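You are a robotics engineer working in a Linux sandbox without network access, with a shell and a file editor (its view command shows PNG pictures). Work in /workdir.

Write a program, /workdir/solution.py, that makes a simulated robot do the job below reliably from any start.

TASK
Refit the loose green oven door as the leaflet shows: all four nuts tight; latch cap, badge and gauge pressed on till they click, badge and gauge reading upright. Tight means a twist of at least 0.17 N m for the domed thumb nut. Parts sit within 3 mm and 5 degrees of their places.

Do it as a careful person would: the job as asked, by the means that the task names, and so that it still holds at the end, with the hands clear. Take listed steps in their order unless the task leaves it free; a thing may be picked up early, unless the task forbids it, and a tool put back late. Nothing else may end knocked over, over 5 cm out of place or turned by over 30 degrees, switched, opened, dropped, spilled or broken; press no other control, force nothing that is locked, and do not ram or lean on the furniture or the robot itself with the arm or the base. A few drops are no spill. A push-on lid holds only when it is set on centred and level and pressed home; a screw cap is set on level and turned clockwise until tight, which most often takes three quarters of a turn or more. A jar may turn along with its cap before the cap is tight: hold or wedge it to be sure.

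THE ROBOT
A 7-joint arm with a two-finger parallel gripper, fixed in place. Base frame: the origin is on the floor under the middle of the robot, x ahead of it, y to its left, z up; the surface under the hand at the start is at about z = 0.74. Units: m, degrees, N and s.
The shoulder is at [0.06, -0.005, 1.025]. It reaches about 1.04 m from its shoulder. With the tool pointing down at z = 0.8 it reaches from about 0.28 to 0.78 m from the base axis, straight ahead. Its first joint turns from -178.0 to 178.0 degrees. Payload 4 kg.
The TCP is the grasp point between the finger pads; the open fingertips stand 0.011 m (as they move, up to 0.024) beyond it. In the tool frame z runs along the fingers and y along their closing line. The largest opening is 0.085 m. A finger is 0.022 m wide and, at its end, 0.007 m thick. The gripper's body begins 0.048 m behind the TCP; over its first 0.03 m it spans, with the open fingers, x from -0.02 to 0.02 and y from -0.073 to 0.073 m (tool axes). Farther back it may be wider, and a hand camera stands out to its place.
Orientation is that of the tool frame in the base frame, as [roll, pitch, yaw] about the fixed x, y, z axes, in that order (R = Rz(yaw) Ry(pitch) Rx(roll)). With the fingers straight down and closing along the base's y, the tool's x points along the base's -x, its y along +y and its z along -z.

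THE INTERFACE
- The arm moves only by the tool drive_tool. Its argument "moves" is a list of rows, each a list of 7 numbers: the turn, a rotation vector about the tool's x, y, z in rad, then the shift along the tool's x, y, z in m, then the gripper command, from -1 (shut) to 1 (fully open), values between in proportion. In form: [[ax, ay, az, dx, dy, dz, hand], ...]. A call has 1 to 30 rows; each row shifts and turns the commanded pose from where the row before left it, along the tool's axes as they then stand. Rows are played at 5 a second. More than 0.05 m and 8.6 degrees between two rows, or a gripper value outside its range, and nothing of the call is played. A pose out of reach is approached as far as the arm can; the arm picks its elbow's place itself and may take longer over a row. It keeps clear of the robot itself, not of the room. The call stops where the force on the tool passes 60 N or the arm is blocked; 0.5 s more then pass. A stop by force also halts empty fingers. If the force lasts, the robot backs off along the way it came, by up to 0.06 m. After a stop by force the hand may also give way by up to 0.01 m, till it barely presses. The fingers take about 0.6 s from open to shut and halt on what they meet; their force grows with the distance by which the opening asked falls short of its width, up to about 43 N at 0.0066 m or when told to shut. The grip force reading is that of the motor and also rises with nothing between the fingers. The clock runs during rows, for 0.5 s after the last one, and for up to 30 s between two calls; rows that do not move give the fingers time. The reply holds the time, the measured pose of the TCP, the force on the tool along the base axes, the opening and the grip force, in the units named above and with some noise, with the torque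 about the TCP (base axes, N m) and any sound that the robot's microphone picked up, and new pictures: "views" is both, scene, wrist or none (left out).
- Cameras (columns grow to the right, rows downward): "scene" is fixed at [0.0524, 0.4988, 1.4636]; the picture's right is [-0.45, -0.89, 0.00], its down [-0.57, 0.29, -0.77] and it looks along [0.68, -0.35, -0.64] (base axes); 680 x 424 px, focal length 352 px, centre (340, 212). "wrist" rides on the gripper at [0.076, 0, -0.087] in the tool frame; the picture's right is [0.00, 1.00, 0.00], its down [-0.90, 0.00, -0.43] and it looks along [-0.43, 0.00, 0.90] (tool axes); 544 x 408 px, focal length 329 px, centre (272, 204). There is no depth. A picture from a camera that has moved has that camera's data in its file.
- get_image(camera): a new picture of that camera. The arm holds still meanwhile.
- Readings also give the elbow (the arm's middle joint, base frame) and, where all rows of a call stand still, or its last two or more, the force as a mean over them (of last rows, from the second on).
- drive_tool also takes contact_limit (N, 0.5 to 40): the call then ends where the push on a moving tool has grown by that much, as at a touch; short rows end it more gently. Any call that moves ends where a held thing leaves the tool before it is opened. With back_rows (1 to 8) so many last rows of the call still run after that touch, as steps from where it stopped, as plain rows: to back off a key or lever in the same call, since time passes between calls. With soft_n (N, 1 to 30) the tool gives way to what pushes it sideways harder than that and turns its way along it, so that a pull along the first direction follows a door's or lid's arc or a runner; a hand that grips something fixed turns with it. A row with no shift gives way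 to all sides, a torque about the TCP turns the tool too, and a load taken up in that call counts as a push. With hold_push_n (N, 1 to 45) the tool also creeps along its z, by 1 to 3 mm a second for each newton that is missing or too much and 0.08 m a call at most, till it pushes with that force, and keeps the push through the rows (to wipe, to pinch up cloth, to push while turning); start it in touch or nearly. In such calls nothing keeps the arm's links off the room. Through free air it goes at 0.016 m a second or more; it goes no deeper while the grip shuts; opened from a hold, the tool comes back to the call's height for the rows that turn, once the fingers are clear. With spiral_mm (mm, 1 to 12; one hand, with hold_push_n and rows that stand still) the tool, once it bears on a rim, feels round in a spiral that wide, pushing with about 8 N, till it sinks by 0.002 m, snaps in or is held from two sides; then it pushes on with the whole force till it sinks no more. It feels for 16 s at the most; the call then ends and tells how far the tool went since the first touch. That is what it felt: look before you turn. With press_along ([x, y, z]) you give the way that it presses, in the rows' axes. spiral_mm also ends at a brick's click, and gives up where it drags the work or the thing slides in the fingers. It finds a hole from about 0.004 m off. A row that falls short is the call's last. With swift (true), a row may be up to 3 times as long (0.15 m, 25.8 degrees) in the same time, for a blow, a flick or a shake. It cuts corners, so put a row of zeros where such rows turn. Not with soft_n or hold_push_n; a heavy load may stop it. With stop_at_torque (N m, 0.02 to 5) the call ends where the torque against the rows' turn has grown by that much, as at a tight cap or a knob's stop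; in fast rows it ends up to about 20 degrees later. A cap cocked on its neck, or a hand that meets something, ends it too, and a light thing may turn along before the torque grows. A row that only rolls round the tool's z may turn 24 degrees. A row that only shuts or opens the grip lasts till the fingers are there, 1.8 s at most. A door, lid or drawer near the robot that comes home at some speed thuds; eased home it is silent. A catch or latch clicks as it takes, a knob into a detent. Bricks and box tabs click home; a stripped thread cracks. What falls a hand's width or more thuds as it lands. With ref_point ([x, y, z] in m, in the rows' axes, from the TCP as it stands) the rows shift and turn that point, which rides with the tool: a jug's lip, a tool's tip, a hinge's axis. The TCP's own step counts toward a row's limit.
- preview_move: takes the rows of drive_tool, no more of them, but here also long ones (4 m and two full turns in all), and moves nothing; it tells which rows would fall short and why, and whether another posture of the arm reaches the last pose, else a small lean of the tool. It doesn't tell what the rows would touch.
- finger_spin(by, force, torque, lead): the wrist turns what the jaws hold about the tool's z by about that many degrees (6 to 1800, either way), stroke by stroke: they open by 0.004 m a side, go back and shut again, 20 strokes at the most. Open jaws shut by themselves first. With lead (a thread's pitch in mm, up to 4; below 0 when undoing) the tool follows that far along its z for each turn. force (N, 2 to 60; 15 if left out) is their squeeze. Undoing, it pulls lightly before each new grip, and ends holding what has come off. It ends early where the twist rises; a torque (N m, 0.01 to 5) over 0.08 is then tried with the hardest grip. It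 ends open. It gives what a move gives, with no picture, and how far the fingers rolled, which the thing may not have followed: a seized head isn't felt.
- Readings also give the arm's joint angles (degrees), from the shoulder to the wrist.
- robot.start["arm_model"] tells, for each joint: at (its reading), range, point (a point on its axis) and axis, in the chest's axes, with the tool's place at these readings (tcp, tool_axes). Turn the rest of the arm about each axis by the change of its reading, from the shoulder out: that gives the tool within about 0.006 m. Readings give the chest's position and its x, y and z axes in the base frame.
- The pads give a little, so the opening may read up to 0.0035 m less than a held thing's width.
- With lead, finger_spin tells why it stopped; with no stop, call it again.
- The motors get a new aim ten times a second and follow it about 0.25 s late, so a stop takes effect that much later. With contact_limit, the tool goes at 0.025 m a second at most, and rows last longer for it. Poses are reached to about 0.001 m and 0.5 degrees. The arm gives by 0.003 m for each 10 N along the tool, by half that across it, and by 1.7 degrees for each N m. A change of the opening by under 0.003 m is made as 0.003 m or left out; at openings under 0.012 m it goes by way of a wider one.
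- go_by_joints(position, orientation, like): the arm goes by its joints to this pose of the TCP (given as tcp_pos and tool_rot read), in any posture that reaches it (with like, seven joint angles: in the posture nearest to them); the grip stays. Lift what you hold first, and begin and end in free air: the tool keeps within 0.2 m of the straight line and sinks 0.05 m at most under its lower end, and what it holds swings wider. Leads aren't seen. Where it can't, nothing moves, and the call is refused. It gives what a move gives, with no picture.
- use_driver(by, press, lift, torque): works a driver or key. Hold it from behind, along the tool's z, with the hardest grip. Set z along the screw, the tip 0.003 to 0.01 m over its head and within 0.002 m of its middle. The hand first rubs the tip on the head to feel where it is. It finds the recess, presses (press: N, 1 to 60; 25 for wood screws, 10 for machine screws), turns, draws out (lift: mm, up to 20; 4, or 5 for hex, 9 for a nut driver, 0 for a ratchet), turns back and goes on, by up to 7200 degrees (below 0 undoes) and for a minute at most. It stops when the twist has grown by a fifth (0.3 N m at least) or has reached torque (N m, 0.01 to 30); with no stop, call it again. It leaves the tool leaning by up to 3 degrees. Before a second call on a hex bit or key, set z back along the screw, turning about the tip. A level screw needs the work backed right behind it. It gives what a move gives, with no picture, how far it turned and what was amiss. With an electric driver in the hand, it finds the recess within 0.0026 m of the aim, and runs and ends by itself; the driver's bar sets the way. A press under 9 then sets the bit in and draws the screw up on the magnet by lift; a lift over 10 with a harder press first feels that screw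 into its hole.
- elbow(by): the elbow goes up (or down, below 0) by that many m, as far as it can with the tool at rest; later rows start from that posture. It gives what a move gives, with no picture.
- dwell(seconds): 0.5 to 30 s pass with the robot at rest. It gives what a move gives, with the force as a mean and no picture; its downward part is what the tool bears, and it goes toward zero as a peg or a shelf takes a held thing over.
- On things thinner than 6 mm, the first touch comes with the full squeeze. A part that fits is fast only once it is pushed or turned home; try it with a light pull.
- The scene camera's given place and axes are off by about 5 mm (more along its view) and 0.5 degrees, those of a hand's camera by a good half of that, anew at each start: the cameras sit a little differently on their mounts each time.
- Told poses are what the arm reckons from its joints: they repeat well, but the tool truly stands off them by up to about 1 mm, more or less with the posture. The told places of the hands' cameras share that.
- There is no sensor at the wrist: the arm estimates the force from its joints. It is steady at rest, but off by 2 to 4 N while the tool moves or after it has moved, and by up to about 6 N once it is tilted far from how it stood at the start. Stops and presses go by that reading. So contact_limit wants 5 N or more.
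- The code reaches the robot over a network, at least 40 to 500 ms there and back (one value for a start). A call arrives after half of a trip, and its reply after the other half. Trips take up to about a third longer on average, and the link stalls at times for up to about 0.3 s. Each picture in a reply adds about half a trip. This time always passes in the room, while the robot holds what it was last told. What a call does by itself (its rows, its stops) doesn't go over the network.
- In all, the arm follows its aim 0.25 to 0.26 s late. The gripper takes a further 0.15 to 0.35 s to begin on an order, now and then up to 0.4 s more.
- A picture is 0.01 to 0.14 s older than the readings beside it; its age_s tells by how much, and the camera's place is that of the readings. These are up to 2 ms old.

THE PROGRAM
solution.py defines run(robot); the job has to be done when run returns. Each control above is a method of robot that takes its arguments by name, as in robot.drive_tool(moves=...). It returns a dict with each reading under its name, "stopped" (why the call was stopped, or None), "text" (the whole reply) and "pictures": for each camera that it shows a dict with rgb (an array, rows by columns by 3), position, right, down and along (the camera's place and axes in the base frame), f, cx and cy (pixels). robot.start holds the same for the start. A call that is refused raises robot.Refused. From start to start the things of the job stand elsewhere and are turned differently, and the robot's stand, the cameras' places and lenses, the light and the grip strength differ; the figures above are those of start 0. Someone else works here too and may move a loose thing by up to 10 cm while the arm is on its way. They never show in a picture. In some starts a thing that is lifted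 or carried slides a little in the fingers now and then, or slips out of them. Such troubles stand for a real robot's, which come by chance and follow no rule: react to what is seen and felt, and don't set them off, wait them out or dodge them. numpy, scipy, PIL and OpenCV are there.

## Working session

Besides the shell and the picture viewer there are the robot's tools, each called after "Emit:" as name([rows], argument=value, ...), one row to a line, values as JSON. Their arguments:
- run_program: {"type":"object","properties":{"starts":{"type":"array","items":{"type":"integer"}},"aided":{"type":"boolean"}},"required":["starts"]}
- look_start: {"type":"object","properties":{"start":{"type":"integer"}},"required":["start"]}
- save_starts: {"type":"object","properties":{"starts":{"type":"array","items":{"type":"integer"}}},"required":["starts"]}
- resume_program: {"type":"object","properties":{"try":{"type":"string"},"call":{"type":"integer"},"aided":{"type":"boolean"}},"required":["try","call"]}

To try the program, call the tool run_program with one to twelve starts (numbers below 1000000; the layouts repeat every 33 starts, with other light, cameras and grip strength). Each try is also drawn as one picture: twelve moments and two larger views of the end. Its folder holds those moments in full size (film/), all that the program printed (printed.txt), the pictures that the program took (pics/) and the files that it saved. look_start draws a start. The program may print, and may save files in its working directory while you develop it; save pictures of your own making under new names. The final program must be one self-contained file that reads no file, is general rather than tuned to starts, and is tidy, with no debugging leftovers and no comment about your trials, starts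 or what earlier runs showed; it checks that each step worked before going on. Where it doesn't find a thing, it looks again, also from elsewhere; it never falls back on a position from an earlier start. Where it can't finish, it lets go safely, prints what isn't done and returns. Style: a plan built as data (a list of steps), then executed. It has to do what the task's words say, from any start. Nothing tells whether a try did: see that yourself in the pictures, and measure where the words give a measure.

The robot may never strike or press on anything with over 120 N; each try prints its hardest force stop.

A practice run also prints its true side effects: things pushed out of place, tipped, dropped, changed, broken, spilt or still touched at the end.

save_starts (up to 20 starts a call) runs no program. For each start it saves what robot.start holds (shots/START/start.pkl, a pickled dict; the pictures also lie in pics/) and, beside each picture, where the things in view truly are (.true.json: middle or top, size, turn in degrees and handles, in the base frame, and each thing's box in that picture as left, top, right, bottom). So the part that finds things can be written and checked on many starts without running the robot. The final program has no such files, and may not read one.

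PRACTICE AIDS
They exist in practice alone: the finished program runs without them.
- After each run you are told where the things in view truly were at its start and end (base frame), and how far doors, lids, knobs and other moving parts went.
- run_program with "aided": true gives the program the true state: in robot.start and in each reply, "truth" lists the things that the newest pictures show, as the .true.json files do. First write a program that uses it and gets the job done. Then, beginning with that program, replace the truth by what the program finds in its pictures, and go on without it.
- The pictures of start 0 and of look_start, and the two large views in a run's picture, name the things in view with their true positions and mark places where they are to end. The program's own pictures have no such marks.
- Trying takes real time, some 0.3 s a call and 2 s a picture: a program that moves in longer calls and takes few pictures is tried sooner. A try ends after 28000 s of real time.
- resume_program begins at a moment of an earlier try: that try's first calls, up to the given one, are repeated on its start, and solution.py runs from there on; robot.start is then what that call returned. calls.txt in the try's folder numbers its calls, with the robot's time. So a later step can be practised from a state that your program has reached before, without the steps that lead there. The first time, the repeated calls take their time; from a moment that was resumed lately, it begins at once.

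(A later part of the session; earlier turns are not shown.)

```bash
cd /workdir/dev/src; cat f_grips.py; sed -n 1,330p g_job.py
```

```text
# ---------------------------------------------------------------- grips

@dataclass
class Hold:
    """A place to take a part by (mm)."""
    x: float                    # along the part
    width: float
    low: float                  # the fingertips over the part's underside
    cost: float = 0.0
    round: bool = False
    fits: bool = True           # good for fitting the part, not only for moving it
    lean: float = 45.0          # degrees; a hand that leans more has the part by the pads' corners, and it droops
    turn: tuple = None          # of a fallen part, in degrees about its axes, from which it comes to rest upright
    becomes: Kind = None        # or comes to rest this way, to be turned once more
    knob: float = 0.0           # how far to the part's left a knob is taken, with the fingers closing along the part

    @property
    def spot(self):
        return pose((self.x * MM, self.knob * MM, 0), 90 * bool(self.knob))


HOLDS = {
    STRAP: [Hold(-4, 22.4, 2), Hold(-16, 22.4, 2, 4, lean=30), Hold(8, 22.4, 2, 4), Hold(24, 22.4, 2, 4, fits=False),
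            Hold(-30, 22.4, 2, 15, fits=False, lean=15)],
    LATCH: [Hold(38, 13.5, 1.5), Hold(28, 13.5, 1.5, 4), Hold(-20, 13.5, 1.5, 6, fits=False),
            Hold(4.2, 15.4, 18, 6, round=True, fits=False)],
    HANDLE: [Hold(x, 19.2, 2, abs(x) / 3, fits=abs(x) < 20, lean=60 - abs(x)) for x in (0, -15, 15, -35, 35)],
    BADGE: [Hold(x, 28, 2, abs(x) / 2, fits=abs(x) < 20) for x in (0, -8, 8, -28, 28)],
    NUT: [Hold(0, 24.2, 2, round=True)],
    BUSH: [Hold(0, 21.4, 1.5, round=True)],
    CAP: [Hold(0, 22, 2.5, round=True)],
    PILLAR: [Hold(0, 19.4, 8, round=True)],
    GAUGE: [Hold(0, 44, 7, round=True)],
    LID: [],
    STRAP_ON_LEFT: [Hold(x, 11.3, 17, abs(x) / 4, turn=(50, 0, 0)) for x in (5, -15, 25)],
    STRAP_ON_RIGHT: [Hold(x, 11.3, 17, abs(x) / 4, turn=(-50, 0, 0)) for x in (5, -15, 25)],
    STRAP_INVERTED: [Hold(20, 22.4, 9, turn=(0, -105, 0))],
    **{kind: [Hold(4.2, 15.4, 1.5, turn=(85 * side, 0, 0), knob=24 * side),
              *[Hold(x, 8, 5, 85, fits=False) for x in (-25, 32)]]
       for kind, side in ((LATCH_ON_LEFT, 1), (LATCH_ON_RIGHT, -1))},
    HANDLE_ON_EDGE: [Hold(x, 10.5, 10, abs(x) / 4, turn=(roll, 0, 0)) for x in (0, -25, 25) for roll in (-50, 50)],
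    BADGE_ON_EDGE: [Hold(x, 9.7, 18, abs(x) / 4, turn=(-50, 0, 0)) for x in (0, -20, 20)],
    BADGE_INVERTED: [Hold(36 * end, 28, 1.5, turn=(0, -105 * end, 0)) for end in (1, -1)],
    PILLAR_ON_SIDE: [Hold(3 * end, 19.4, 1.5, turn=(0, -85 * end, 0)) for end in (1, -1)],
    BUSH_ON_SIDE: [Hold(3 * end, 21.4, 1.5, turn=(0, -75 * end, 0)) for end in (1, -1)],
    NUT_ON_SIDE: [Hold(-1, 24.2, 2, turn=(0, -80, 0))],
    CAP_ON_SIDE: [Hold(0, 22, 2, turn=(0, -80, 0))],
    GAUGE_ON_SIDE: [Hold(0, 44, 12, turn=(0, -65, 0))],
    GAUGE_INVERTED: [Hold(0, 44, 3, round=True, turn=(0, pitch, 0), becomes=GAUGE_ON_SIDE) for pitch in (-90, 90)],
    NUT_INVERTED: [Hold(0, 24.2, 7, round=True, turn=(0, pitch, 0), becomes=NUT_ON_SIDE) for pitch in (-90, 90)],
    CAP_INVERTED: [Hold(0, 22, 5, round=True, turn=(0, pitch, 0), becomes=CAP_ON_SIDE) for pitch in (-90, 90)]}
KINDS = list(HOLDS)

# Places where the shut fingertips can bear on a long part to slide it.
TOPS = {kind: [Hold(x, 0, top, abs(x) / 10, round=True, fits=False) for x in xs] for kind, top, xs in (
    (STRAP, 11.3, (-36, -4, 28)), (LATCH, 8, (-45, -25, 30)), (HANDLE, 10.5, (-30, 0, 30)), (BADGE, 9.7, (-30, 0, 30)))}

# What stands about (mm): the leaflet in its own frame; the model kitchen's walls and units and the room's wall.
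LEAFLET_FOOT = (-216, 216, -6, 260)
LEAFLET_SHEET = np.vstack([lattice((-213, 213), (v, v), (2 * v + 8,) * 2, 14) for v in range(-4, 135, 5)]) * MM
NEIGHBOURS = [(406, 560, 132, 151, 204), (436, 560, 88, 104, 140), (441, 560, 73, 160, 27), (474, 540, -180, -35, 76),
              (-480, 480, 372, 372, 430)]
DOOR_FACE = lattice(DOOR_BOX[:2], DOOR_BOX[2:], (DOOR_TOP, DOOR_TOP), 4.5) * MM
SURROUNDINGS = np.vstack([lattice(box[:2], box[2:4], (5, box[4]), 19) for box in NEIGHBOURS]) * MM


def hand_boxes(width, opening):
    """Boxes (mm: x from, x to, half of y, z from, z to) round the fingers, the hand, its camera and the wrist."""
    y, tip = opening / 2 / MM, finger_tip(width) / MM
    return np.array([(-11, 11, y + 7.5, tip - 38, tip), (-11, 11, y + 14.4, tip - 40, tip - 6),
                     (-13, 13, y + 20, tip - 50, tip - 34), (-20, 20, y + 28, -70, tip - 42),
                     (-38, 38, max(y + 31, 62), -100, -62), (0, 95, 48, -120, -72), (-50, 50, 50, -360, -95)])


def lowest(tool, width):
    """The height of the hand's lowest corner as it lets go of a part that wide, less a margin behind the fingers."""
    boxes, (x, y, z, height) = hand_boxes(width, width + RELEASE) * MM, tool[2]
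    corners = (boxes[:, :2] * x).min(1) - boxes[:, 2] * abs(y) + (boxes[:, 3:] * z).min(1)
    return height + min(corners[:4].min(), corners[4:].min() - 14 * MM)


def clearance(tool, width, opening, points, load=()):
    """The least distance (mm) from the points to the hand and to a load's box."""
    boxes = np.vstack([hand_boxes(width, opening), *load])
    x, y, z = apply(inv(tool), points[norm(points[:, :2] - tool[:2, 3], axis=1) < 0.27]).T[..., None] / MM
    beyond = np.array([np.maximum(boxes[:, 0] - x, x - boxes[:, 1]), abs(y) - boxes[:, 2],
                       np.maximum(boxes[:, 3] - z, z - boxes[:, 4])])
    return (norm(beyond.clip(0), axis=0) + beyond.max(0).clip(None, 0)).min(initial=100.0)


@dataclass
class Grip:
    tool: np.ndarray
    opening: float
    hold: Hold
    fits: bool                  # the part can go from this grip straight onto its seat
    swing: float = 0.0          # a first shut, then this turn and a second shut, bring a domed part to the middle
    laid: np.ndarray = None     # how the tool stands when a fallen part has been turned
    room: float = 0.0           # mm between the hand and the nearest obstacle
    hover: float = 0.04         # the height over the grip at which the open hand is clear of everything

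    @property
    def ajar(self):
        return (self.hold.width + 11) * MM

    def squared(self, part):
        """The part's pose once the fingers have shut on it."""
        level = pose(self.tool[:3, 3], tilt_and_yaw(self.tool)[1])
        spot = inv(level) @ part.pose @ self.hold.spot
        yaw = heading(spot) if self.hold.round else 180 * round(heading(spot) / 180)
        return level @ pose(spot[:3, 3] * (1, 0, 1), yaw) @ inv(self.hold.spot)


def grips(part, holds, seat):
    """All the grips on a lying part that are in reach, each with its cost."""
    stances = [(lean, 0) for lean in (0, *range(-45 if part.kind.fallen else -35, -5, 5), *range(10, 46, 5))]
    stances += [] if part.kind.length else [(0, -6), (0, 6)]
    for hold in holds:
        spot = part.pose @ hold.spot
        turns = [(yaw, 0) for yaw in range(0, 360, 15)] if hold.round else [
            (heading(spot) + end + skew, skew) for end in (0, 180) for skew in range(-20, 21, 10)]
        for (yaw, skew), (lean, aside), higher in itertools.product(turns, stances, (0, 3)):
            tilt, laid = np.radians(lean), None
            low = hold.low + higher + (11 - 9 * abs(np.sin(2 * tilt))) * abs(np.sin(tilt))
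            tool = (downward(apply(spot, (0, 0, low * MM)), yaw, lean)
                    @ pose(((aside + 9 * np.sin(2 * tilt)) * MM, 0, -finger_tip(hold.width * MM))))
            if abs(lean) > hold.lean or not reachable(tool):
                continue
            fits = hold.fits and not (lean or aside or skew or higher or hold.turn)
            cost = hold.cost + abs(lean) / 2 + abs(aside) + abs(skew) + 3 * higher + strain(tool)
            if hold.turn:
                axes = pose(yaw=yaw if hold.round else heading(part.pose) + skew)
                turn = axes @ screw(turn=np.radians(hold.turn)) @ inv(axes)
                fall = (underside(part.kind.shape, turn @ part.pose) - lowest(turn @ tool, hold.width * MM)) / MM
                laid = turn @ tool if fall < 12 else None
                cost += 90 if laid is None else 2 * max(fall, 0) + 15 * norm(tilt_and_yaw(laid)[0]) ** 2
            if fits and part.kind.turns_matter:
                seated = seat @ inv(part.pose) @ tool
                fits, cost = reachable(seated), cost + min(strain(seated), 30)
            span = (hold.width + 22 * abs(np.sin(np.radians(skew)))) / np.cos(np.radians(skew))
            if fits and part.kind.domed:
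                fits, swing = False, 90 * np.sign(winding(tool) or 1)
                yield cost, Grip(tool, (span + 20) * MM, hold, True, swing)
            for margin, extra in ((18, 0), (11, 8), (6, 20)):
                yield cost + extra + 30 * (not fits), Grip(tool, min((span + margin) * MM, OPEN), hold, fits, laid=laid)


def plan_grip(part, holds, seat, obstacles, failed):
    """The best grip on a lying part: upright and square if it can be, clear of obstacles, unlike those that failed."""
    obstacles = obstacles[(norm(obstacles[:, :2] - part.pose[:2, 3], axis=1) < 0.25)
                          & (obstacles[:, 2] > part.pose[2, 3] + 3 * MM)]
    tall, least, best = obstacles[obstacles[:, 2] > TABLE + 0.1], np.inf, None
    for cost, grip in sorted(grips(part, holds, seat), key=lambda option: option[0]):
        if cost >= least:
            break
        width = grip.hold.width * MM
        room = min(clearance(grip.tool @ pose(yaw=yaw), width, grip.ajar if yaw else grip.opening, obstacles)
                   for yaw in set(np.linspace(0, grip.swing, 7)))
        if room > -6 and grip.tool[2, 2] > -0.99:
            room = min(room, *[clearance(raised(grip.tool, up * MM), width, grip.opening, obstacles)
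                               for up in (12, 24, 36, 50)])
        if room <= -6:
            continue
        headroom = min(clearance(within_reach(raised(grip.tool, up)), OPEN, OPEN, tall) for up in (0, 0.04, 0.1))
        cost += max(14 - room, 0) + 15 * max(2.5 - room, 0) + 3 * max(15 - headroom, 0)
        cost += 40 * sum(close(grip.tool, tool, 10, 17) for tool in failed)
        if headroom > 2 and cost < least:
            least, best, grip.room = cost, grip, room
    while best and best.hover < 0.1 and clearance(raised(best.tool, best.hover), OPEN, OPEN, obstacles) < 6:
        best.hover += 0.015
    return best


def plan_slide(part, obstacles, free):
    """The shift that takes a lying part into the open and within easy reach."""
    height = obstacles[:, 2] - part.pose[2, 3]
    tree, spine = cKDTree(obstacles[(3 * MM < height) & (height < 60 * MM), :2]), part.spine()

    def worth(shift):
        gaps = [tree.query((spine + shift * t)[:, :2])[0].min() / MM - part.kind.width / 2
                for t in np.linspace(0, 1, 13)]
        radius = norm((part.pose[:3, 3] + shift - SHOULDER)[:2]) / MM
        barred = min(gaps) < min(gaps[0] - 1, 9) or not free(spine + shift).all()
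        return min(gaps[-1], 35) - max(radius - 700, 360 - radius, 0) / 2 - norm(shift) / MM / 20 - 1000 * barred

    return max(np.vstack([circle(r * MM, 0, n=24) for r in (20, 40, 70, 100, 130)]), key=worth)
# ---------------------------------------------------------------- the plan

@dataclass(eq=False)
class Step:
    what: str
    kind: Kind
    seat: tuple                 # of the part's underside, in mm along, up and over the door
    rise: float                 # mm over its seat at which the part meets its pins
    rest: float                 # mm over its seat under which it is on them
    finish: str = 'set'         # 'set', 'screw' or 'press'
    secures: str = None         # the earlier step whose part lies loose till this one is done


PLAN = [
    Step('upper hinge strap', STRAP, (154.3, 75, 34), 20, 5.5),
    Step('lower hinge strap', STRAP, (154.3, -75, 34), 20, 5.5),
    Step('nut on the upper strap', NUT, (135, 75, 45), 10, 9, 'screw', 'upper hinge strap'),
    Step('nut on the lower strap', NUT, (135, -75, 45), 10, 9, 'screw', 'lower hinge strap'),
    Step('latch bush', BUSH, (-95, -60, 34), 24, 6),
    Step('latch bar', LATCH, (-147.2, -60, 42), 16, 6),
    Step('latch cap', CAP, (-95, -60, 50), 8, 6, 'press', 'latch bar'),
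    Step('outer pillar', PILLAR, (-172, 25, 34), 46, 6),
    Step('inner pillar', PILLAR, (-72, 25, 34), 46, 6),
    Step('handle bar', HANDLE, (-120.8, 25, 60), 20, 6),
    Step('outer nut on the handle', NUT, (-172, 25, 71), 9, 8.2, 'screw', 'handle bar'),
    Step('inner nut on the handle', NUT, (-72, 25, 71), 9, 8.2, 'screw'),
    Step('heat gauge', GAUGE, (25, 70, 34), 5, 4.4, 'press'),
    Step('name badge', BADGE, (25, -85, 34), 5.5, 4.8, 'press')]

# Where the hand's camera looks (mm along and up the door), how it is turned and leant, and from how far.
TOUR = [(0, -90, 0, 18, 400), (-300, 170, 45, 18, 340), (-320, 30, 80, 18, 350), (-270, -110, 110, 18, 340),
        (-100, -40, 110, 15, 240), (-60, -110, 40, 15, 250), (70, 20, -30, 15, 240), (100, -100, -110, 15, 240),
        (270, -110, -110, 18, 340), (320, 30, -80, 18, 350), (300, 170, -45, 18, 340)]
WORKPLACE = (-480, 480, -235, 350)
TIGHT = 0.25                    # N m
ATTEMPTS, SURVEYS = 8, 5        # for each step
GIVE = 0.3 * MM                 # of the arm along the tool, for each newton
CLOSE = [(14, 7), (8, 4), (5, 2.2), (4, 1.4), (3, 1.0)]
SHOWS, READS = 0.27, 0.45       # the matches from which a part counts as seen, and its print as read


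# ---------------------------------------------------------------- the job

class Job:
    def __init__(self, robot):
        self.robot, self.arm = robot, Arm(robot)
        self.mount, self.twists = np.eye(4), itertools.cycle((1.0, 0.88, 0.76))
        self.door = self.bench = self.leaflet = None        # the bench is where the door lay at first
        self.loose, self.hunches, self.doubted, self.bad_grips = [], [], [], []
        self.todo, self.fitted = list(PLAN), []             # steps; a fitted one has its part on the pins
        self.unsure = []                                    # steps that have clicked but do not look right
        self.held = self.grip = self.in_hand = self.lost_at = None
        self.tumbled = set()                                # kinds that may lie fallen over, or on the door
        self.surveys = 0

    # ---- what is where

    def seat_of(self, step, door=None):
        return (self.door if door is None else door) @ pose(np.array(step.seat) * MM)

    def parts(self):
        return self.loose + [Part(step.kind, self.seat_of(step)) for step in self.fitted]

    def low_obstacles(self, but):
        return np.vstack([apply(self.door, DOOR_FACE), skin(DOOR[1:], self.door),
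                          *[skin(part.kind.shape, part.pose) for part in self.parts() if part is not but]])

    def tall_obstacles(self):
        if self.leaflet is None:
            return np.zeros((0, 3))
        return np.vstack([apply(self.leaflet, LEAFLET_SHEET), apply(self.bench, SURROUNDINGS)])

    def obstacles(self, but):
        return np.vstack([self.low_obstacles(but), self.tall_obstacles()])

    def blockers(self, T, reach=0.12):
        """The shapes and poses of the other parts near that pose."""
        return [(part.kind.shape, part.pose) for part in self.parts()
                if part is not self.held and MM < norm(part.pose[:3, 3] - T[:3, 3]) < reach]

    def over_door(self, points, margin=0.0):
        return within(self.door, DOOR_BOX + np.multiply(margin, (-1, 1, -1, 1)), points)

    def over_table(self, points):
        return ~np.any([self.over_door(points), within(self.leaflet, LEAFLET_FOOT, points),
                        ~within(self.bench, WORKPLACE, points),
                        *[within(self.bench, np.add(box[:4], (-8, 8, -8, 8)), points) for box in NEIGHBOURS]], axis=0)

    def vacant(self, frame, box):
        """The mm cells of the box, on the table's level or the door's, where a part may lie unknown."""
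        floor, taken = grid(frame, box, 1.0, 0), [(part.spine(), part.kind.width + 16) for part in self.parts()]
        if frame[2, 3] < TABLE + 10 * MM:
            free = self.over_table(floor).astype(np.uint8)
        else:
            free = self.over_door(floor).astype(np.uint8)
            taken += [(apply(self.door, [piece.points.mean(0)]), 24) for piece in DOOR[1:]]
        for spine, width in taken:
            ends = (apply(inv(frame), spine[[0, -1]])[:, :2] / MM - box[::2]).round().astype(int).tolist()
            cv2.line(free, *ends, 0, int(width))
        return free

    def doubts(self, part):
        """How often such a part was looked or reached for there in vain; as one lying otherwise counts half."""
        return sum(((other.kind is part.kind) + (other.kind.upright is part.kind.upright)) / 2
                   for other in self.doubted if part.overlaps(other))

    def priority(self, part):
        """Which of several like parts to take first; one beside a fitted part waits, as that may be loose yet."""
        gaps = [cKDTree(skin(step.kind.shape, self.seat_of(step))[:, :2]).query(part.spine()[:, :2])[0].min()
                for step in self.fitted]
        return part.on_door, min(gaps, default=1.0) > 0.04, part.tumbled, part.score - 0.2 * self.doubts(part)

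    # ---- getting about

    def way_to(self, goal, level):
        """Poses that lead to goal, with the TCP no lower than level between its ends, clear of what stands tall."""
        arm, tall, load, best = self.arm, self.tall_obstacles(), [], (-np.inf, None)
        if self.held:
            points = skin(self.held.kind.shape, self.in_hand) / MM
            load = [(points[:, 0].min(), points[:, 0].max(), abs(points[:, 1]).max(), -10, points[:, 2].max() + 12)]

        def room(poses):
            return min(clearance(T, arm.opening, max(arm.opening, arm.width), tall, load) for T in poses)

        enough = min(room([arm.aim, goal]) - 2, 25)
        for up, front in itertools.product((0, 0.05, 0.1), (0.4, 0.1, 0.02)):
            ends = [raised(T, max(level + up - T[2, 3], 0)) for T in (arm.aim, goal)]
            drawn = [pose(-self.bench[:3, 1] * max(apply(inv(self.bench), T[:3, 3])[1] - front, 0)) @ T for T in ends]
            way = [within_reach(T) for T in (ends[0], *drawn, ends[1])] + [goal]
            best = max(best, (room(arm.route(way, 0.025)), way), key=lambda option: option[0])
            if best[0] >= enough:
                break
        return best[1]

    def way_with_part(self, goal):
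        """As way_to, but only as high as the held part and the hand need to clear what lies under their way."""
        points, level, ends = self.low_obstacles(self.held), TABLE, (self.arm.aim, goal)
        hang = max(T[2, 3] - min(underside(self.held.kind.shape, T @ self.in_hand), lowest(T, self.arm.width))
                   for T in ends)
        reach = 0.7 * self.held.kind.length + 45 + 100 * max(norm(tilt_and_yaw(T)[0]) for T in ends)
        for _ in range(3):
            way = self.way_to(goal, level + 14 * MM + hang)
            track = np.vstack([np.linspace(a[:2, 3], b[:2, 3], 25) for a, b in zip([self.arm.aim] + way, way)])
            level = points[cKDTree(track).query(points[:, :2])[0] < reach * MM, 2].max(initial=level)
        return way

    def travel(self, goal, level=None, **options):
        """Goes to goal no lower than level or, with none given, carries the held part there."""
        arm = self.arm
        for _ in range(2):
            if arm.cramped or arm.flipped() and not self.held:
                arm.straighten()
            if not self.held:
                arm.lift_elbow()
            arm.go(*(self.way_with_part(goal) if level is None else self.way_to(goal, level)), **options)
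            if self.held or not arm.flipped():
                return

    def look(self, goal, level=None):
        self.travel(goal, level, rest=1, views='wrist')
        return View(self.arm.reply['pictures']['wrist'], self.mount, self.arm.at, self.arm.width)

    # ---- finding the door and the parts

    def find_door(self):
        """A first guess from the fixed camera; the arm moves aside if it is in the way."""
        picture = self.robot.start['pictures']['scene']
        for aside in (50, -50, 0):
            self.bench, match = spot_door([View(picture)], (0.35, 0.05), 850, 8)
            if match > 0.55:
                self.arm.unwind(bearing(downward(self.bench[:3, 3], 0)))
                return
            self.arm.unwind(aside)
            picture = self.robot.get_image(camera='scene')['pictures']['scene']
        raise Trouble('the door is not to be seen')

    def tour(self):
        """Looks the workplace over and fixes the door; the first time also the camera's mount and the leaflet."""
        arm = self.arm
        for _ in range(3):
            arm.opening, views, twist = arm.opening if self.held else OPEN, [], next(self.twists)
            for u, v, yaw, lean, distance in TOUR:
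                target = apply(self.bench, (u * MM, v * MM, 0.02))
                goal = vantage(target, heading(self.bench) + 90 + yaw * twist, lean, distance * MM)
                views.append(self.look(goal, TABLE if views else TABLE + 0.2))
            door, mount, match = calibrate(views, spot_door(views, self.bench[:3, 3], 400, 4)[0])
            if match > 0.25:
                if self.door is None:
                    self.bench, self.mount, self.leaflet = door, mount, spot_leaflet(views, door)
                self.door = door
                return views
        raise Trouble('the door does not show clearly')

    def sighted(self, kinds, views, box):
        """Places in the box where such parts seem to lie: on the table or, if they have tumbled, on the door."""
        tumbled, found = [kind for kind in kinds if kind.upright in self.tumbled], []
        plain = [kind for kind in kinds if not kind.fallen and kind not in tumbled]
        for level, these in ((0, plain + tumbled), (DOOR_TOP, tumbled)):
            frame = raised(self.bench, level * MM)
            if these:
                found += sightings(these, views, frame, box, self.vacant(frame, box), [(DOOR[:1], self.door)])
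        return [part for part in found
                if part.on_door or not self.over_door(part.spine(), part.kind.width / 2 - 6).any()]

    def unlikeliness(self, part):
        outlying = not within(self.bench, np.add(WORKPLACE, (35, -35, 25, -35)), part.pose[:3, 3])
        return 0.2 * self.doubts(part) + 0.1 * part.kind.fallen + 0.15 * outlying - part.score

    def find(self, wanted, views, box, strict, known=()):
        """Adds the likeliest place for each wanted kind to the loose parts, faint kinds last; returns the others."""
        others = []
        for faint in (False, True):
            kinds = [kind for kind in KINDS if kind.upright in wanted and (kind.upright in (NUT, LID)) == faint]
            found = self.sighted(kinds, views, box) + [part for part in known if part.kind in kinds]
            for part in sorted(found, key=self.unlikeliness):
                part.tumbled = part.kind.upright in self.tumbled
                least = {NUT: 0.5, LID: 0.85}.get(part.kind, 0.58 if part.tumbled else 0.7)
                least += strict * (0.17 + 0.2 * self.doubts(part))
                if part.score <= least or any(map(part.overlaps, self.loose)):
                    continue
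                if part.kind.upright in wanted:
                    self.loose.append(part)
                    wanted.remove(part.kind.upright)
                else:
                    others.append(part)
        return others

    def survey(self, missing=None):
        """Finds the parts that are still to be fitted, and a few more places where a missing kind might lie."""
        views, wanted = self.tour(), [step.kind for step in PLAN if step not in self.fitted]
        known = [part for part in self.loose if not part.on_door]
        self.loose, self.hunches = [part for part in self.loose if part.on_door], []
        for part in self.loose:
            if part.kind.upright in wanted:
                wanted.remove(part.kind.upright)
        for part in self.find([*wanted, LID, LID], views, WORKPLACE, strict=False, known=known):
            if part.kind.upright is missing and not any(map(part.overlaps, self.loose + self.hunches)):
                self.hunches = (self.hunches + [part])[:3]

    def search_near(self, kind, place):
        """Looks from three sides for a part that has left that place."""
        u, v, _ = apply(inv(self.bench), place) / MM
        target = apply(self.bench, np.array([np.clip(u, -400, 340), np.clip(v, -170, 190), 10]) * MM)
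        facing = bearing(downward(target, 0))
        self.arm.opening = OPEN
        views = [self.look(vantage(target, facing + yaw, 14, 0.33), TABLE + 0.2) for yaw in (-60, 0, 60)]
        box = tuple(np.clip(np.round([u - 190, u + 190, v - 190, v + 190]),
                            np.repeat(WORKPLACE[::2], 2), np.repeat(WORKPLACE[1::2], 2)))
        self.find([kind], views, box, strict=True)

    def recognise(self, part, views, kinds, yaws):
        """Corrects a lying part's pose and kind by close views; returns how well it shows there (1 is enough)."""
        blockers, options = [(DOOR[:1], self.door), *self.blockers(part.pose)], []

        def merit(one):
            return (one.score + 0.5 * min(hollowness(one.kind.shape, one.pose, views), 0.3)
                    - 0.02 * one.kind.fallen - 0.1 * self.doubts(one))

        def likeliest(kind, starts):
            fits = [fit(outline(kind, T), T, views, CLOSE, blockers=blockers) for T in starts]
            return max((Part(kind, *found) for found in fits), key=merit)

        for kind in kinds:
            starts = [part.pose @ pose(yaw=yaw) for yaw in (yaws if kind.length else [0])]
            if kind.upright is NUT:
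                starts += [part.pose @ pose(shift) for shift in circle(5 * MM, 0, n=5)]
            one = likeliest(kind, starts)
            if kind.length > 50:                            # its sides match at any shift along them
                shifts = [pose((x * MM, 0, 0), yaw) for x in range(-60, 61, 10) for yaw in yaws]
                other = likeliest(kind, one.pose @ np.array(shifts))
                one = other if merit(other) > merit(one) + 0.05 else one
            if kind in PRINTED:
                one.pose, legible = max((read_print(kind, one.pose, view) for view in views), key=lambda read: read[1])
                one.score = legible if legible > READS else 0.1 * one.score
            options.append(one)
        best = max(options, key=merit)
        part.kind, part.pose = best.kind, best.pose
        return best.score / (SHOWS * (0.65 if part.kind.upright is NUT else 1) * 0.8 ** min(self.doubts(part), 2))

    def look_round(self, part):
        """Close views of a part from all sides that the hand can get to."""
        middle, obstacles, views = apply(part.pose, (0, 0, 10 * MM)), self.obstacles(part), []
        for yaw in bearing(downward(middle, 0)) + np.array([-120, -40, 40, 120]):
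            for distance, lean, more in itertools.product((0.19, 0.25, 0.33), (-8, 8), (0, -25, 25)):
                T = vantage(middle, yaw + more, lean, distance)
                if strain(T) < 15 and clearance(T, OPEN, OPEN, obstacles) > 15:
                    views.append(self.look(T, TABLE + 0.135))
                    break
        return views

    def examine(self, part):
        """Finds out which way up a part lies; tells whether it shows there."""
        views, kinds = self.look_round(part), [kind for kind in KINDS if kind.upright is part.kind.upright]
        yaws = range(0, 360, 180 if part.kind.upright.length else 30)
        return bool(views) and self.recognise(part, views, kinds, yaws) > 0.75

    # ---- taking a part and putting it down

    def take(self, step):
        """Finds a part for the step and gets it into a grip from which it can be fitted."""
        for _ in range(16):
            if self.lost_at is not None:
                place, self.lost_at = self.lost_at, None
                self.search_near(step.kind, place)
            parts = [part for part in self.loose if part.kind.upright is step.kind]
            missing = len(parts) < sum(other.kind is step.kind and other not in self.fitted for other in PLAN)
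            if self.hunches and not parts:
                self.loose.append(self.hunches.pop(0))
                continue
            if missing and self.surveys < (2 if parts else SURVEYS):
                if self.surveys:
                    self.tumbled.add(step.kind)
                self.surveys += 1
                self.survey(step.kind)
                continue
            if not parts:
                break
            part = max(parts, key=self.priority)
            grip = self.line_up(part, step)
            if not grip:
                self.doubted.append(part)
                self.lose(part, part.pose[:3, 3])
            elif not grip.hold.width:
                self.slide(part, grip)
            elif self.grasp(part, grip):
                if grip.fits:
                    return
                self.put_down()
        raise Trouble(f'no {step.kind.name} is to be had')
```

```bash
cd /workdir/dev/src; sed -n 330,721p g_job.py
```

```text
    def lose(self, part, place):
        self.loose.remove(part)
        self.lost_at = place

    def choose_grip(self, part, step):
        """A grip on the part or, where none suits a long part, a place to bear on it."""
        setting = self.seat_of(step), self.obstacles(part), self.bad_grips
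        for _ in range(5):
            grip = plan_grip(part, HOLDS[part.kind], *setting)
            if part.kind in TOPS and (not grip or grip.room < 1.5 or len(self.bad_grips) % 3 == 2):
                grip = plan_grip(part, TOPS[part.kind], *setting) or grip
            leaning = grip and grip.tool[2, 2] > -0.97
            if not leaning or self.arm.can_follow(self.way_to(grip.tool, grip.tool[2, 3] + 0.1)):
                break
            self.bad_grips.append(grip.tool)
        return grip

    def line_up(self, part, step):
        """Chooses a grip and brings the hand over it, with close looks; None where the part is not there."""
        self.arm.opening = OPEN
        if part.tumbled and not self.examine(part):
            return None
        for first in (True, False, False, False):
            grip, before = self.choose_grip(part, step), part.pose
            if not grip:
                return None
            level = TABLE + 0.135 if first else grip.tool[2, 3] + 0.1
            if part.kind.fallen or part.kind.domed and (part.on_door or part.tumbled):
                self.travel(within_reach(raised(grip.tool, grip.hover)), level)
                return grip
            view = self.look(within_reach(raised(grip.tool, 0.1 if first else grip.hover)), level)
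            if self.recognise(part, [view], [part.kind], (0, 180) if part.kind is HANDLE else (0,)) < 1:
                return None
            turn = wrap(2 * heading(part.pose @ inv(before))) / 2 * (not grip.hold.round)
            if not first and norm(part.pose[:3, 3] - before[:3, 3]) < 8 * MM and abs(turn) < 10:
                grip.tool = pose(part.pose[:3, 3], turn) @ pose(-before[:3, 3]) @ grip.tool
                return grip

    def slide(self, part, grip):
        """Bears lightly on the part with the shut fingertips and draws it into the open."""
        arm = self.arm
        shift = plan_slide(part, self.obstacles(part), self.over_door if part.on_door else self.over_table)
        self.bad_grips.append(grip.tool)
        arm.opening = 0
        arm.go(raised(grip.tool, 0.025), rest=4)
        arm.feel(raised(grip.tool, -5 * MM), 3 * MM, 5)
        bearing_on = pose((0, 0, min(grip.tool[2, 3] - 1.5 * MM - arm.at[2, 3], 0))) @ arm.at
        arm.note(arm.play(arm.route([bearing_on, within_reach(pose(shift) @ bearing_on)], 8 * MM)))
        arm.go(within_reach(raised(arm.aim, 0.04)), step=0.02, rest=1)
        part.pose = pose(shift) @ part.pose
        self.lose(part, part.pose[:3, 3])

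    def grasp(self, part, grip):
        """Goes down round the part and shuts the fingers; tells whether they have it."""
        arm, over = self.arm, within_reach(raised(grip.tool, grip.hover))
        self.bad_grips.append(grip.tool)
        arm.opening = grip.opening
        arm.go(over, rest=3)
        arm.play(arm.route([raised(grip.tool, 0.035), grip.tool], 6 * MM) + [grip.tool], contact_limit=10)
        if arm.at[2, 3] - grip.tool[2, 3] > 2.5 * MM:
            arm.go(over)
            self.suspect(part)
            if len(self.bad_grips) % 3 == 0:
                self.lose(part, part.pose[:3, 3])
            return False
        self.shut_on(part, grip)
        if grip.swing and self.holding():
            arm.set_fingers(grip.ajar)
            arm.go(grip.tool @ pose(yaw=grip.swing), rest=1)
            self.shut_on(part, grip)
        if not self.holding():
            self.suspect(part)
            self.doubted.append(part)
            self.lose(part, part.pose[:3, 3])
            self.let_go()
            return False
        self.bad_grips.clear()
        return True

    def suspect(self, part):
        """Notes that the part may lie otherwise than was thought."""
        part.tumbled = True
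        self.tumbled.add(part.kind.upright)

    def shut_on(self, part, grip):
        grip.tool = self.arm.at
        part.pose = grip.squared(part)
        self.arm.set_fingers(0)
        self.held, self.grip, self.in_hand = part, grip, inv(self.arm.at) @ part.pose

    def holding(self):
        return self.held is not None and abs(self.arm.width / MM - self.grip.hold.width) < 2.2

    def ease_off(self):
        arm, push = self.arm, self.arm.reply['force'][2] - 3
        if push > 2:
            arm.note(arm.play([raised(arm.aim, push * GIVE)] * 6))

    def let_go(self):
        """Takes the push off, opens the fingers a little and draws them back and up."""
        arm = self.arm
        self.ease_off()
        arm.set_fingers(min(arm.width + RELEASE, OPEN))
        self.held, back = None, arm.aim @ pose((0, 0, -0.02))
        arm.go(back, within_reach(raised(back, 0.02)), step=0.02, rest=1)

    def resting_places(self, part, obstacles):
        """Free spots for a part: on the door or, where it has to be looked at again, far from things on the table."""
        spots = apply(self.door, np.array([(u, v, DOOR_TOP) for u in (30, 60, 0) for v in (-18, -35)]) * MM)
        if not part.tumbled:
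            return spots
        table = grid(self.bench, np.add(WORKPLACE, (90, -90, 70, -90)), 25, 0).reshape(-1, 3)
        table = table[self.over_table(table)]
        gap, radius = cKDTree(obstacles[:, :2]).query(table[:, :2])[0], norm((table - SHOULDER)[:, :2], axis=1)
        way = norm(table - self.arm.at[:3, 3], axis=1)
        worth = np.minimum(gap, 0.1) - np.maximum(abs(radius - 0.52) - 0.1, 0) - way / 20
        return np.vstack([table[np.argsort(-worth)[:24:2]], spots])

    def put_down(self):
        """Lays the held part where the hand can take it from straight above; a fallen one is turned up on the way."""
        arm, part, grip = self.arm, self.held, self.grip
        obstacles, stance = self.obstacles(part), grip.tool if grip.laid is None else grip.laid
        middle, points = (0, 0, part.kind.height / 2 * MM), skin(part.kind.shape, self.in_hand)
        foot = np.r_[apply(stance @ self.in_hand, middle)[:2],
                     min(underside(part.kind.shape, stance @ self.in_hand), lowest(stance, arm.width))]
        options = []
        for spot in self.resting_places(part, obstacles):
            near = obstacles[(obstacles[:, 2] > spot[2] + 3 * MM) & (norm(obstacles - spot, axis=1) < 0.45)]
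            tree = cKDTree(near[near[:, 2] < TABLE + 0.1, :2])
            for yaw in range(0, 360, 20):
                tool = pose(spot, yaw) @ pose(-foot) @ stance
                if reachable(tool):
                    room = min(clearance(tool, arm.width, arm.width + RELEASE, near),
                               tree.query(apply(tool, points)[:, :2])[0].min() / MM - 12)
                    cost = strain(tool) + max(22 - room, 0) + 15 * max(4 - room, 0) + 30 * (spot[2] > TABLE + 10 * MM)
                    options.append((cost, yaw, tool, spot[2]))
        if not options:
            raise Trouble('there is no place to lay the part down')
        options.sort(key=lambda option: option[0])
        for _ in range(8):
            _, yaw, tool, ground = options[0]
            if arm.can_follow(self.way_with_part(raised(tool, 12 * MM))):
                break
            options.sort(key=lambda option: option[1] == yaw)
        self.travel(raised(tool, 12 * MM))
        arm.feel(raised(tool, -1.5 * MM), 3 * MM, 6)
        T = arm.at @ self.in_hand
        yaw = heading(T @ screw(turn=(0, np.pi / 2, 0)) if grip.laid is not None and grip.hold.becomes else T)
        if grip.laid is not None:
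            part.kind = grip.hold.becomes or part.kind.upright
        part.pose = pose((*apply(T, middle)[:2], ground), yaw)
        self.let_go()

    # ---- fitting a part

    def check_grip(self, view):
        """Measures where the part is in the fingers: it may have slid along them, or down."""
        kind, T, options = self.held.kind, view.tool @ self.in_hand, []
        square = pose(yaw=0 if kind.length else tilt_and_yaw(view.tool)[1] - heading(T))
        for sunk in (0, 3):
            fits = [fit(kind.shape, T @ square @ pose((slide * MM, 0, -sunk * MM)), [view], CLOSE[1:],
                        np.array([2, 200, 2000, FIXED, FIXED, 1])) for slide in (0, -5, 5, -10, 10)]
            found, match = max(fits, key=lambda one: one[1] - 5 * norm(one[0][:2, 3] - T[:2, 3]))
            found = found @ inv(square) if match > SHOWS else T
            found, legible = read_print(kind, found, view) if kind in PRINTED else (found, 1.0)
            options.append((match + legible - 0.035 * sunk, legible, found))
        _, legible, found = max(options, key=lambda option: option[0])
        if legible < READS:
            raise Trouble('its print does not show between the fingers')
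        self.in_hand = inv(view.tool) @ found
        self.in_hand[1, 3] = 0.0                            # the fingers keep it in their middle

    def sight_door(self, view):
        """The door's pose as the arm reckons it in this posture; None if it is not where it was."""
        blockers = self.blockers(view.tool, 0.3) + [(self.held.kind.shape, view.tool @ self.in_hand)]
        door, match = fit(DOOR, self.door, [view], CLOSE[2:], np.array([25, 25, FIXED, FIXED, FIXED, 8]), blockers)
        return door if match > 0.17 else None

    def seated_tool(self, step, door):
        """The upright tool pose that has the held part on its seat."""
        seat = self.seat_of(step, door)
        yaw = tilt_and_yaw(seat @ inv(self.in_hand))[1] if step.kind.turns_matter else bearing(downward(seat[:3, 3], 0))
        tool = downward((0, 0, 0), yaw)
        return pose(seat[:3, 3] - (tool @ self.in_hand)[:3, 3]) @ tool

    def set_on(self, step):
        """Brings the held part over its pins and down onto them."""
        arm, hover, door, toured = self.arm, (step.rise + 9) * MM, self.door, False

        def gap():
            return (arm.at[2, 3] - tool[2, 3]) / MM

        for under in [other for other in self.fitted if other.what == step.secures]:
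            self.inspect(under, raised(self.seated_tool(step, door), hover + 0.035))
        for _ in range(3):
            view = self.look(raised(self.seated_tool(step, door), hover))
            if not self.holding():
                raise Trouble('the part has slipped')
            if not step.kind.domed:
                self.check_grip(view)
            door = self.sight_door(view)
            if door is None and not toured:
                self.tour()
                door, toured = self.door, True
                continue
            door = self.door if door is None else door
            tool = self.seated_tool(step, door)
            arm.go(raised(tool, hover - 4 * MM), rest=1)
            arm.clicked = False
            arm.feel(raised(tool, -2 * MM), 3 * MM, 6)
            if gap() > 1.5:
                arm.bear(10, 4)
            if gap() > step.rest - 1.5 and not arm.clicked:
                arm.bear(10, 3, spiral_mm=4)
            aside = norm(arm.at[:2, 3] - tool[:2, 3]) / MM
            if arm.clicked or self.holding() and gap() < step.rest and aside < 6:
                self.loose.remove(self.held)
                self.fitted.append(step)
                if step.kind is NUT and aside > 2:
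                    self.let_go()
                return
            self.ease_off()
            arm.go(raised(arm.aim, hover - gap() * MM))
            if step.kind.domed:
                break
        raise Trouble('it does not go onto its pins')

    def touch_top(self, step):
        """Feels for the part's top with the shut fingertips; returns how far it stands over its place, in mm."""
        arm, top = self.arm, apply(self.seat_of(step), (0, 0, step.kind.height * MM + finger_tip(0)))
        tool = downward(top, tilt_and_yaw(arm.aim)[1])
        self.travel(raised(tool, 0.018), top[2] + 0.025)
        arm.set_fingers(0)
        arm.feel(raised(tool, -4.5 * MM), 3 * MM, 6)
        if arm.at[2, 3] > top[2] + 2 * MM:
            arm.bear(8, 3)
        return (arm.at[2, 3] - top[2]) / MM

    def screw_down(self, step):
        """Turns the nut until the twist tells that it is tight, and feels whether it is right down."""
        arm = self.arm
        if not self.held:
            tips = max(self.touch_top(step), 0) + 2.5
            self.let_go()
            middle = apply(self.seat_of(step), (0, 0, tips * MM + finger_tip(NUT.width * MM)))
            tool = downward(middle, bearing(downward(middle, 0)))
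            arm.opening = (NUT.width + 14) * MM
            self.travel(raised(tool, 0.03), tool[2, 3] + 0.04, rest=3)
            arm.feel(tool, 5 * MM, 8)
        self.held = None
        for _ in range(13):
            reply = arm.note(self.robot.finger_spin(by=270, force=15, torque=TIGHT, lead=1.0))
            arm.opening, tight = arm.width, 'twist' in (reply['stopped'] or '')
            if tight or arm.width < (NUT.width - 5) * MM:
                break
        self.let_go()
        proud = self.touch_top(step)
        if not tight and not -3.5 < proud < 4.5:
            self.unfit(step)
        if not tight or proud > 3:
            raise Trouble('the nut does not run down and get tight')

    def press_home(self, step):
        """Pushes harder and harder till the part clicks: in the grip first, then with the shut fingertips."""
        arm = self.arm
        for push in (14, 22, 30):
            if self.held and not arm.clicked:
                arm.bear(push, 5)
        if self.held:
            self.press_on()
            self.let_go()
        if arm.clicked:
            return
        self.inspect(step, raised(arm.aim, 0.04))
        if self.touch_top(step) > -3.5:
            for push in (30, 38, 45):
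                if not arm.clicked:
                    arm.bear(push, 6)
        for _ in range(4):
            if not arm.clicked and 35 < arm.reply['force'][2] < 53:
                arm.note(arm.play([raised(arm.aim, -3 * GIVE)] * 3))
        if not arm.clicked:
            self.unfit(step)
            raise Trouble('it does not click')
        self.press_on()
        self.let_go()
        if not arm.clicked:
            raise Trouble('it has sprung out again')

    def press_on(self):
        """After a click, pushes a little harder still, so that the part is right home."""
        push = self.arm.reply['force'][2] + 6
        if self.arm.clicked and push < 45:
            self.arm.bear(max(push, 14), 4)

    def inspect(self, step, stand):
        """Makes sure, from stand or else from all sides, that a part with edges is on its seat, its print upright."""
        seat, kind = self.seat_of(step), step.kind
        if kind.domed:
            return
        if not self.held:
            self.arm.opening = OPEN
        for first in (True, False):
            views = ([self.look(within_reach(stand), None if self.held else TABLE)] if first
                     else self.look_round(Part(kind, seat)))
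            T, match = fit(kind.shape, seat, views, CLOSE[1:], blockers=self.blockers(seat))
            reads = [read_print(kind, T, view) for view in views] if kind in PRINTED else [(T, 1.0)]
            T, legible = max(reads, key=lambda read: read[1], default=(T, 0.0))
            if match > 0.8 * SHOWS and legible > READS and close(seat, T, 3 if kind in PRINTED else 6, 5):
                return
        if step.finish != 'press' or not self.arm.clicked:
            self.unfit(step, T)
            raise Trouble(f'the {kind.name} does not show on its seat')
        self.unsure.append(step)

    def unfit(self, step, T=None):
        """Counts the step's part as loose again, and the step as still to do."""
        self.fitted.remove(step)
        self.todo = [other for other in PLAN if other is step or other in self.todo]
        self.loose.append(Part(step.kind, self.seat_of(step) if T is None else T))
        self.suspect(self.loose[-1])

    # ---- working through the plan

    def carry_out(self, step):
        if step not in self.fitted:
            self.take(step)
            self.set_on(step)
        if step.finish == 'screw':
            self.screw_down(step)
        if step.finish == 'press':
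            self.press_home(step)
        else:
            self.let_go()
        self.inspect(step, raised(self.arm.aim, 0.04))

    def work(self):
        """Carries out the steps in their order; one that fails or comes undone is tried again."""
        attempts, mishap = dict.fromkeys(PLAN, 0), False
        while self.todo:
            step = self.todo[0]
            attempts[step] += 1
            if attempts[step] > ATTEMPTS:
                raise Trouble(f'gave up on the {step.what}')
            try:
                if mishap:
                    self.free_hand()
                self.carry_out(step)
                self.todo.remove(step)
                self.surveys, self.hunches, mishap = 0, [], False
            except (Trouble, self.robot.Refused) as trouble:
                print(f'{step.what}: {trouble}')
                mishap = True

    def free_hand(self):
        """After a mishap: reads where the arm is, lays down what is still held, and draws the hand up."""
        self.arm.note(self.robot.dwell(seconds=0.5))
        if self.held in self.loose:
            self.suspect(self.held)
            if self.holding():
                return self.put_down()
            self.lose(self.held, (self.arm.at @ self.in_hand)[:3, 3])
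        if self.held or self.arm.at[2, 3] < TABLE + 0.12 and not self.arm.cramped:
            self.let_go()

    def withdraw(self):
        self.free_hand()
        if self.arm.cramped:
            self.arm.straighten()
        self.arm.opening = OPEN
        self.arm.go(within_reach(raised(self.arm.aim, max(TABLE + 0.24 - self.arm.aim[2, 3], 0))))


def run(robot):
    job = Job(robot)
    try:
        job.find_door()
        job.survey()
        job.work()
    except (Trouble, robot.Refused) as trouble:
        print('Stopped:', trouble)
    try:
        job.withdraw()
    except (Trouble, robot.Refused) as trouble:
        print('The hand could not be drawn clear:', trouble)
    for step in job.unsure:
        print(f'The {step.what} has clicked, but does not show upright on its seat.')
    if job.todo:
        print('Not done:', ', '.join(step.what for step in job.todo))
    elif not job.unsure:
        print('The door is refitted.')
```

```bash
cd /workdir; grep -n "== 11\|== 10\|!!" runs/037_start401/log.txt | head -40
```

```text
63:!! KNOCK 1
209:!! latch cap: the arm was stopped on its way: stopped in row 9: the held thing left the tool; the commanded pose is now the measured one
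340:== 10 outer nut on the handle real 1805
356:!! outer nut on the handle: the arm was stopped on its way: stopped in row 4: the held thing left the tool; the commanded pose is now the measured one
360:== 10 outer nut on the handle real 1860
413:== 11 inner nut on the handle real 2441
552:!! inner nut on the handle: no nut is to be had
554:== 11 inner nut on the handle real 3474
719:!! inner nut on the handle: no nut is to be had
721:== 11 inner nut on the handle real 4646
859:!! inner nut on the handle: no nut is to be had
863:== 11 inner nut on the handle real 5666
868:!! inner nut on the handle: no nut is to be had
870:== 11 inner nut on the handle real 5710
871:!! inner nut on the handle: no nut is to be had
873:== 11 inner nut on the handle real 5712
874:!! inner nut on the handle: no nut is to be had
876:== 11 inner nut on the handle real 5715
877:!! inner nut on the handle: no nut is to be had
879:== 11 inner nut on the handle real 5718
880:!! inner nut on the handle: no nut is to be had
881:!! Stopped: gave up on the inner nut on the handle
884:!! Not done: inner nut on the handle, heat gauge, name badge
```

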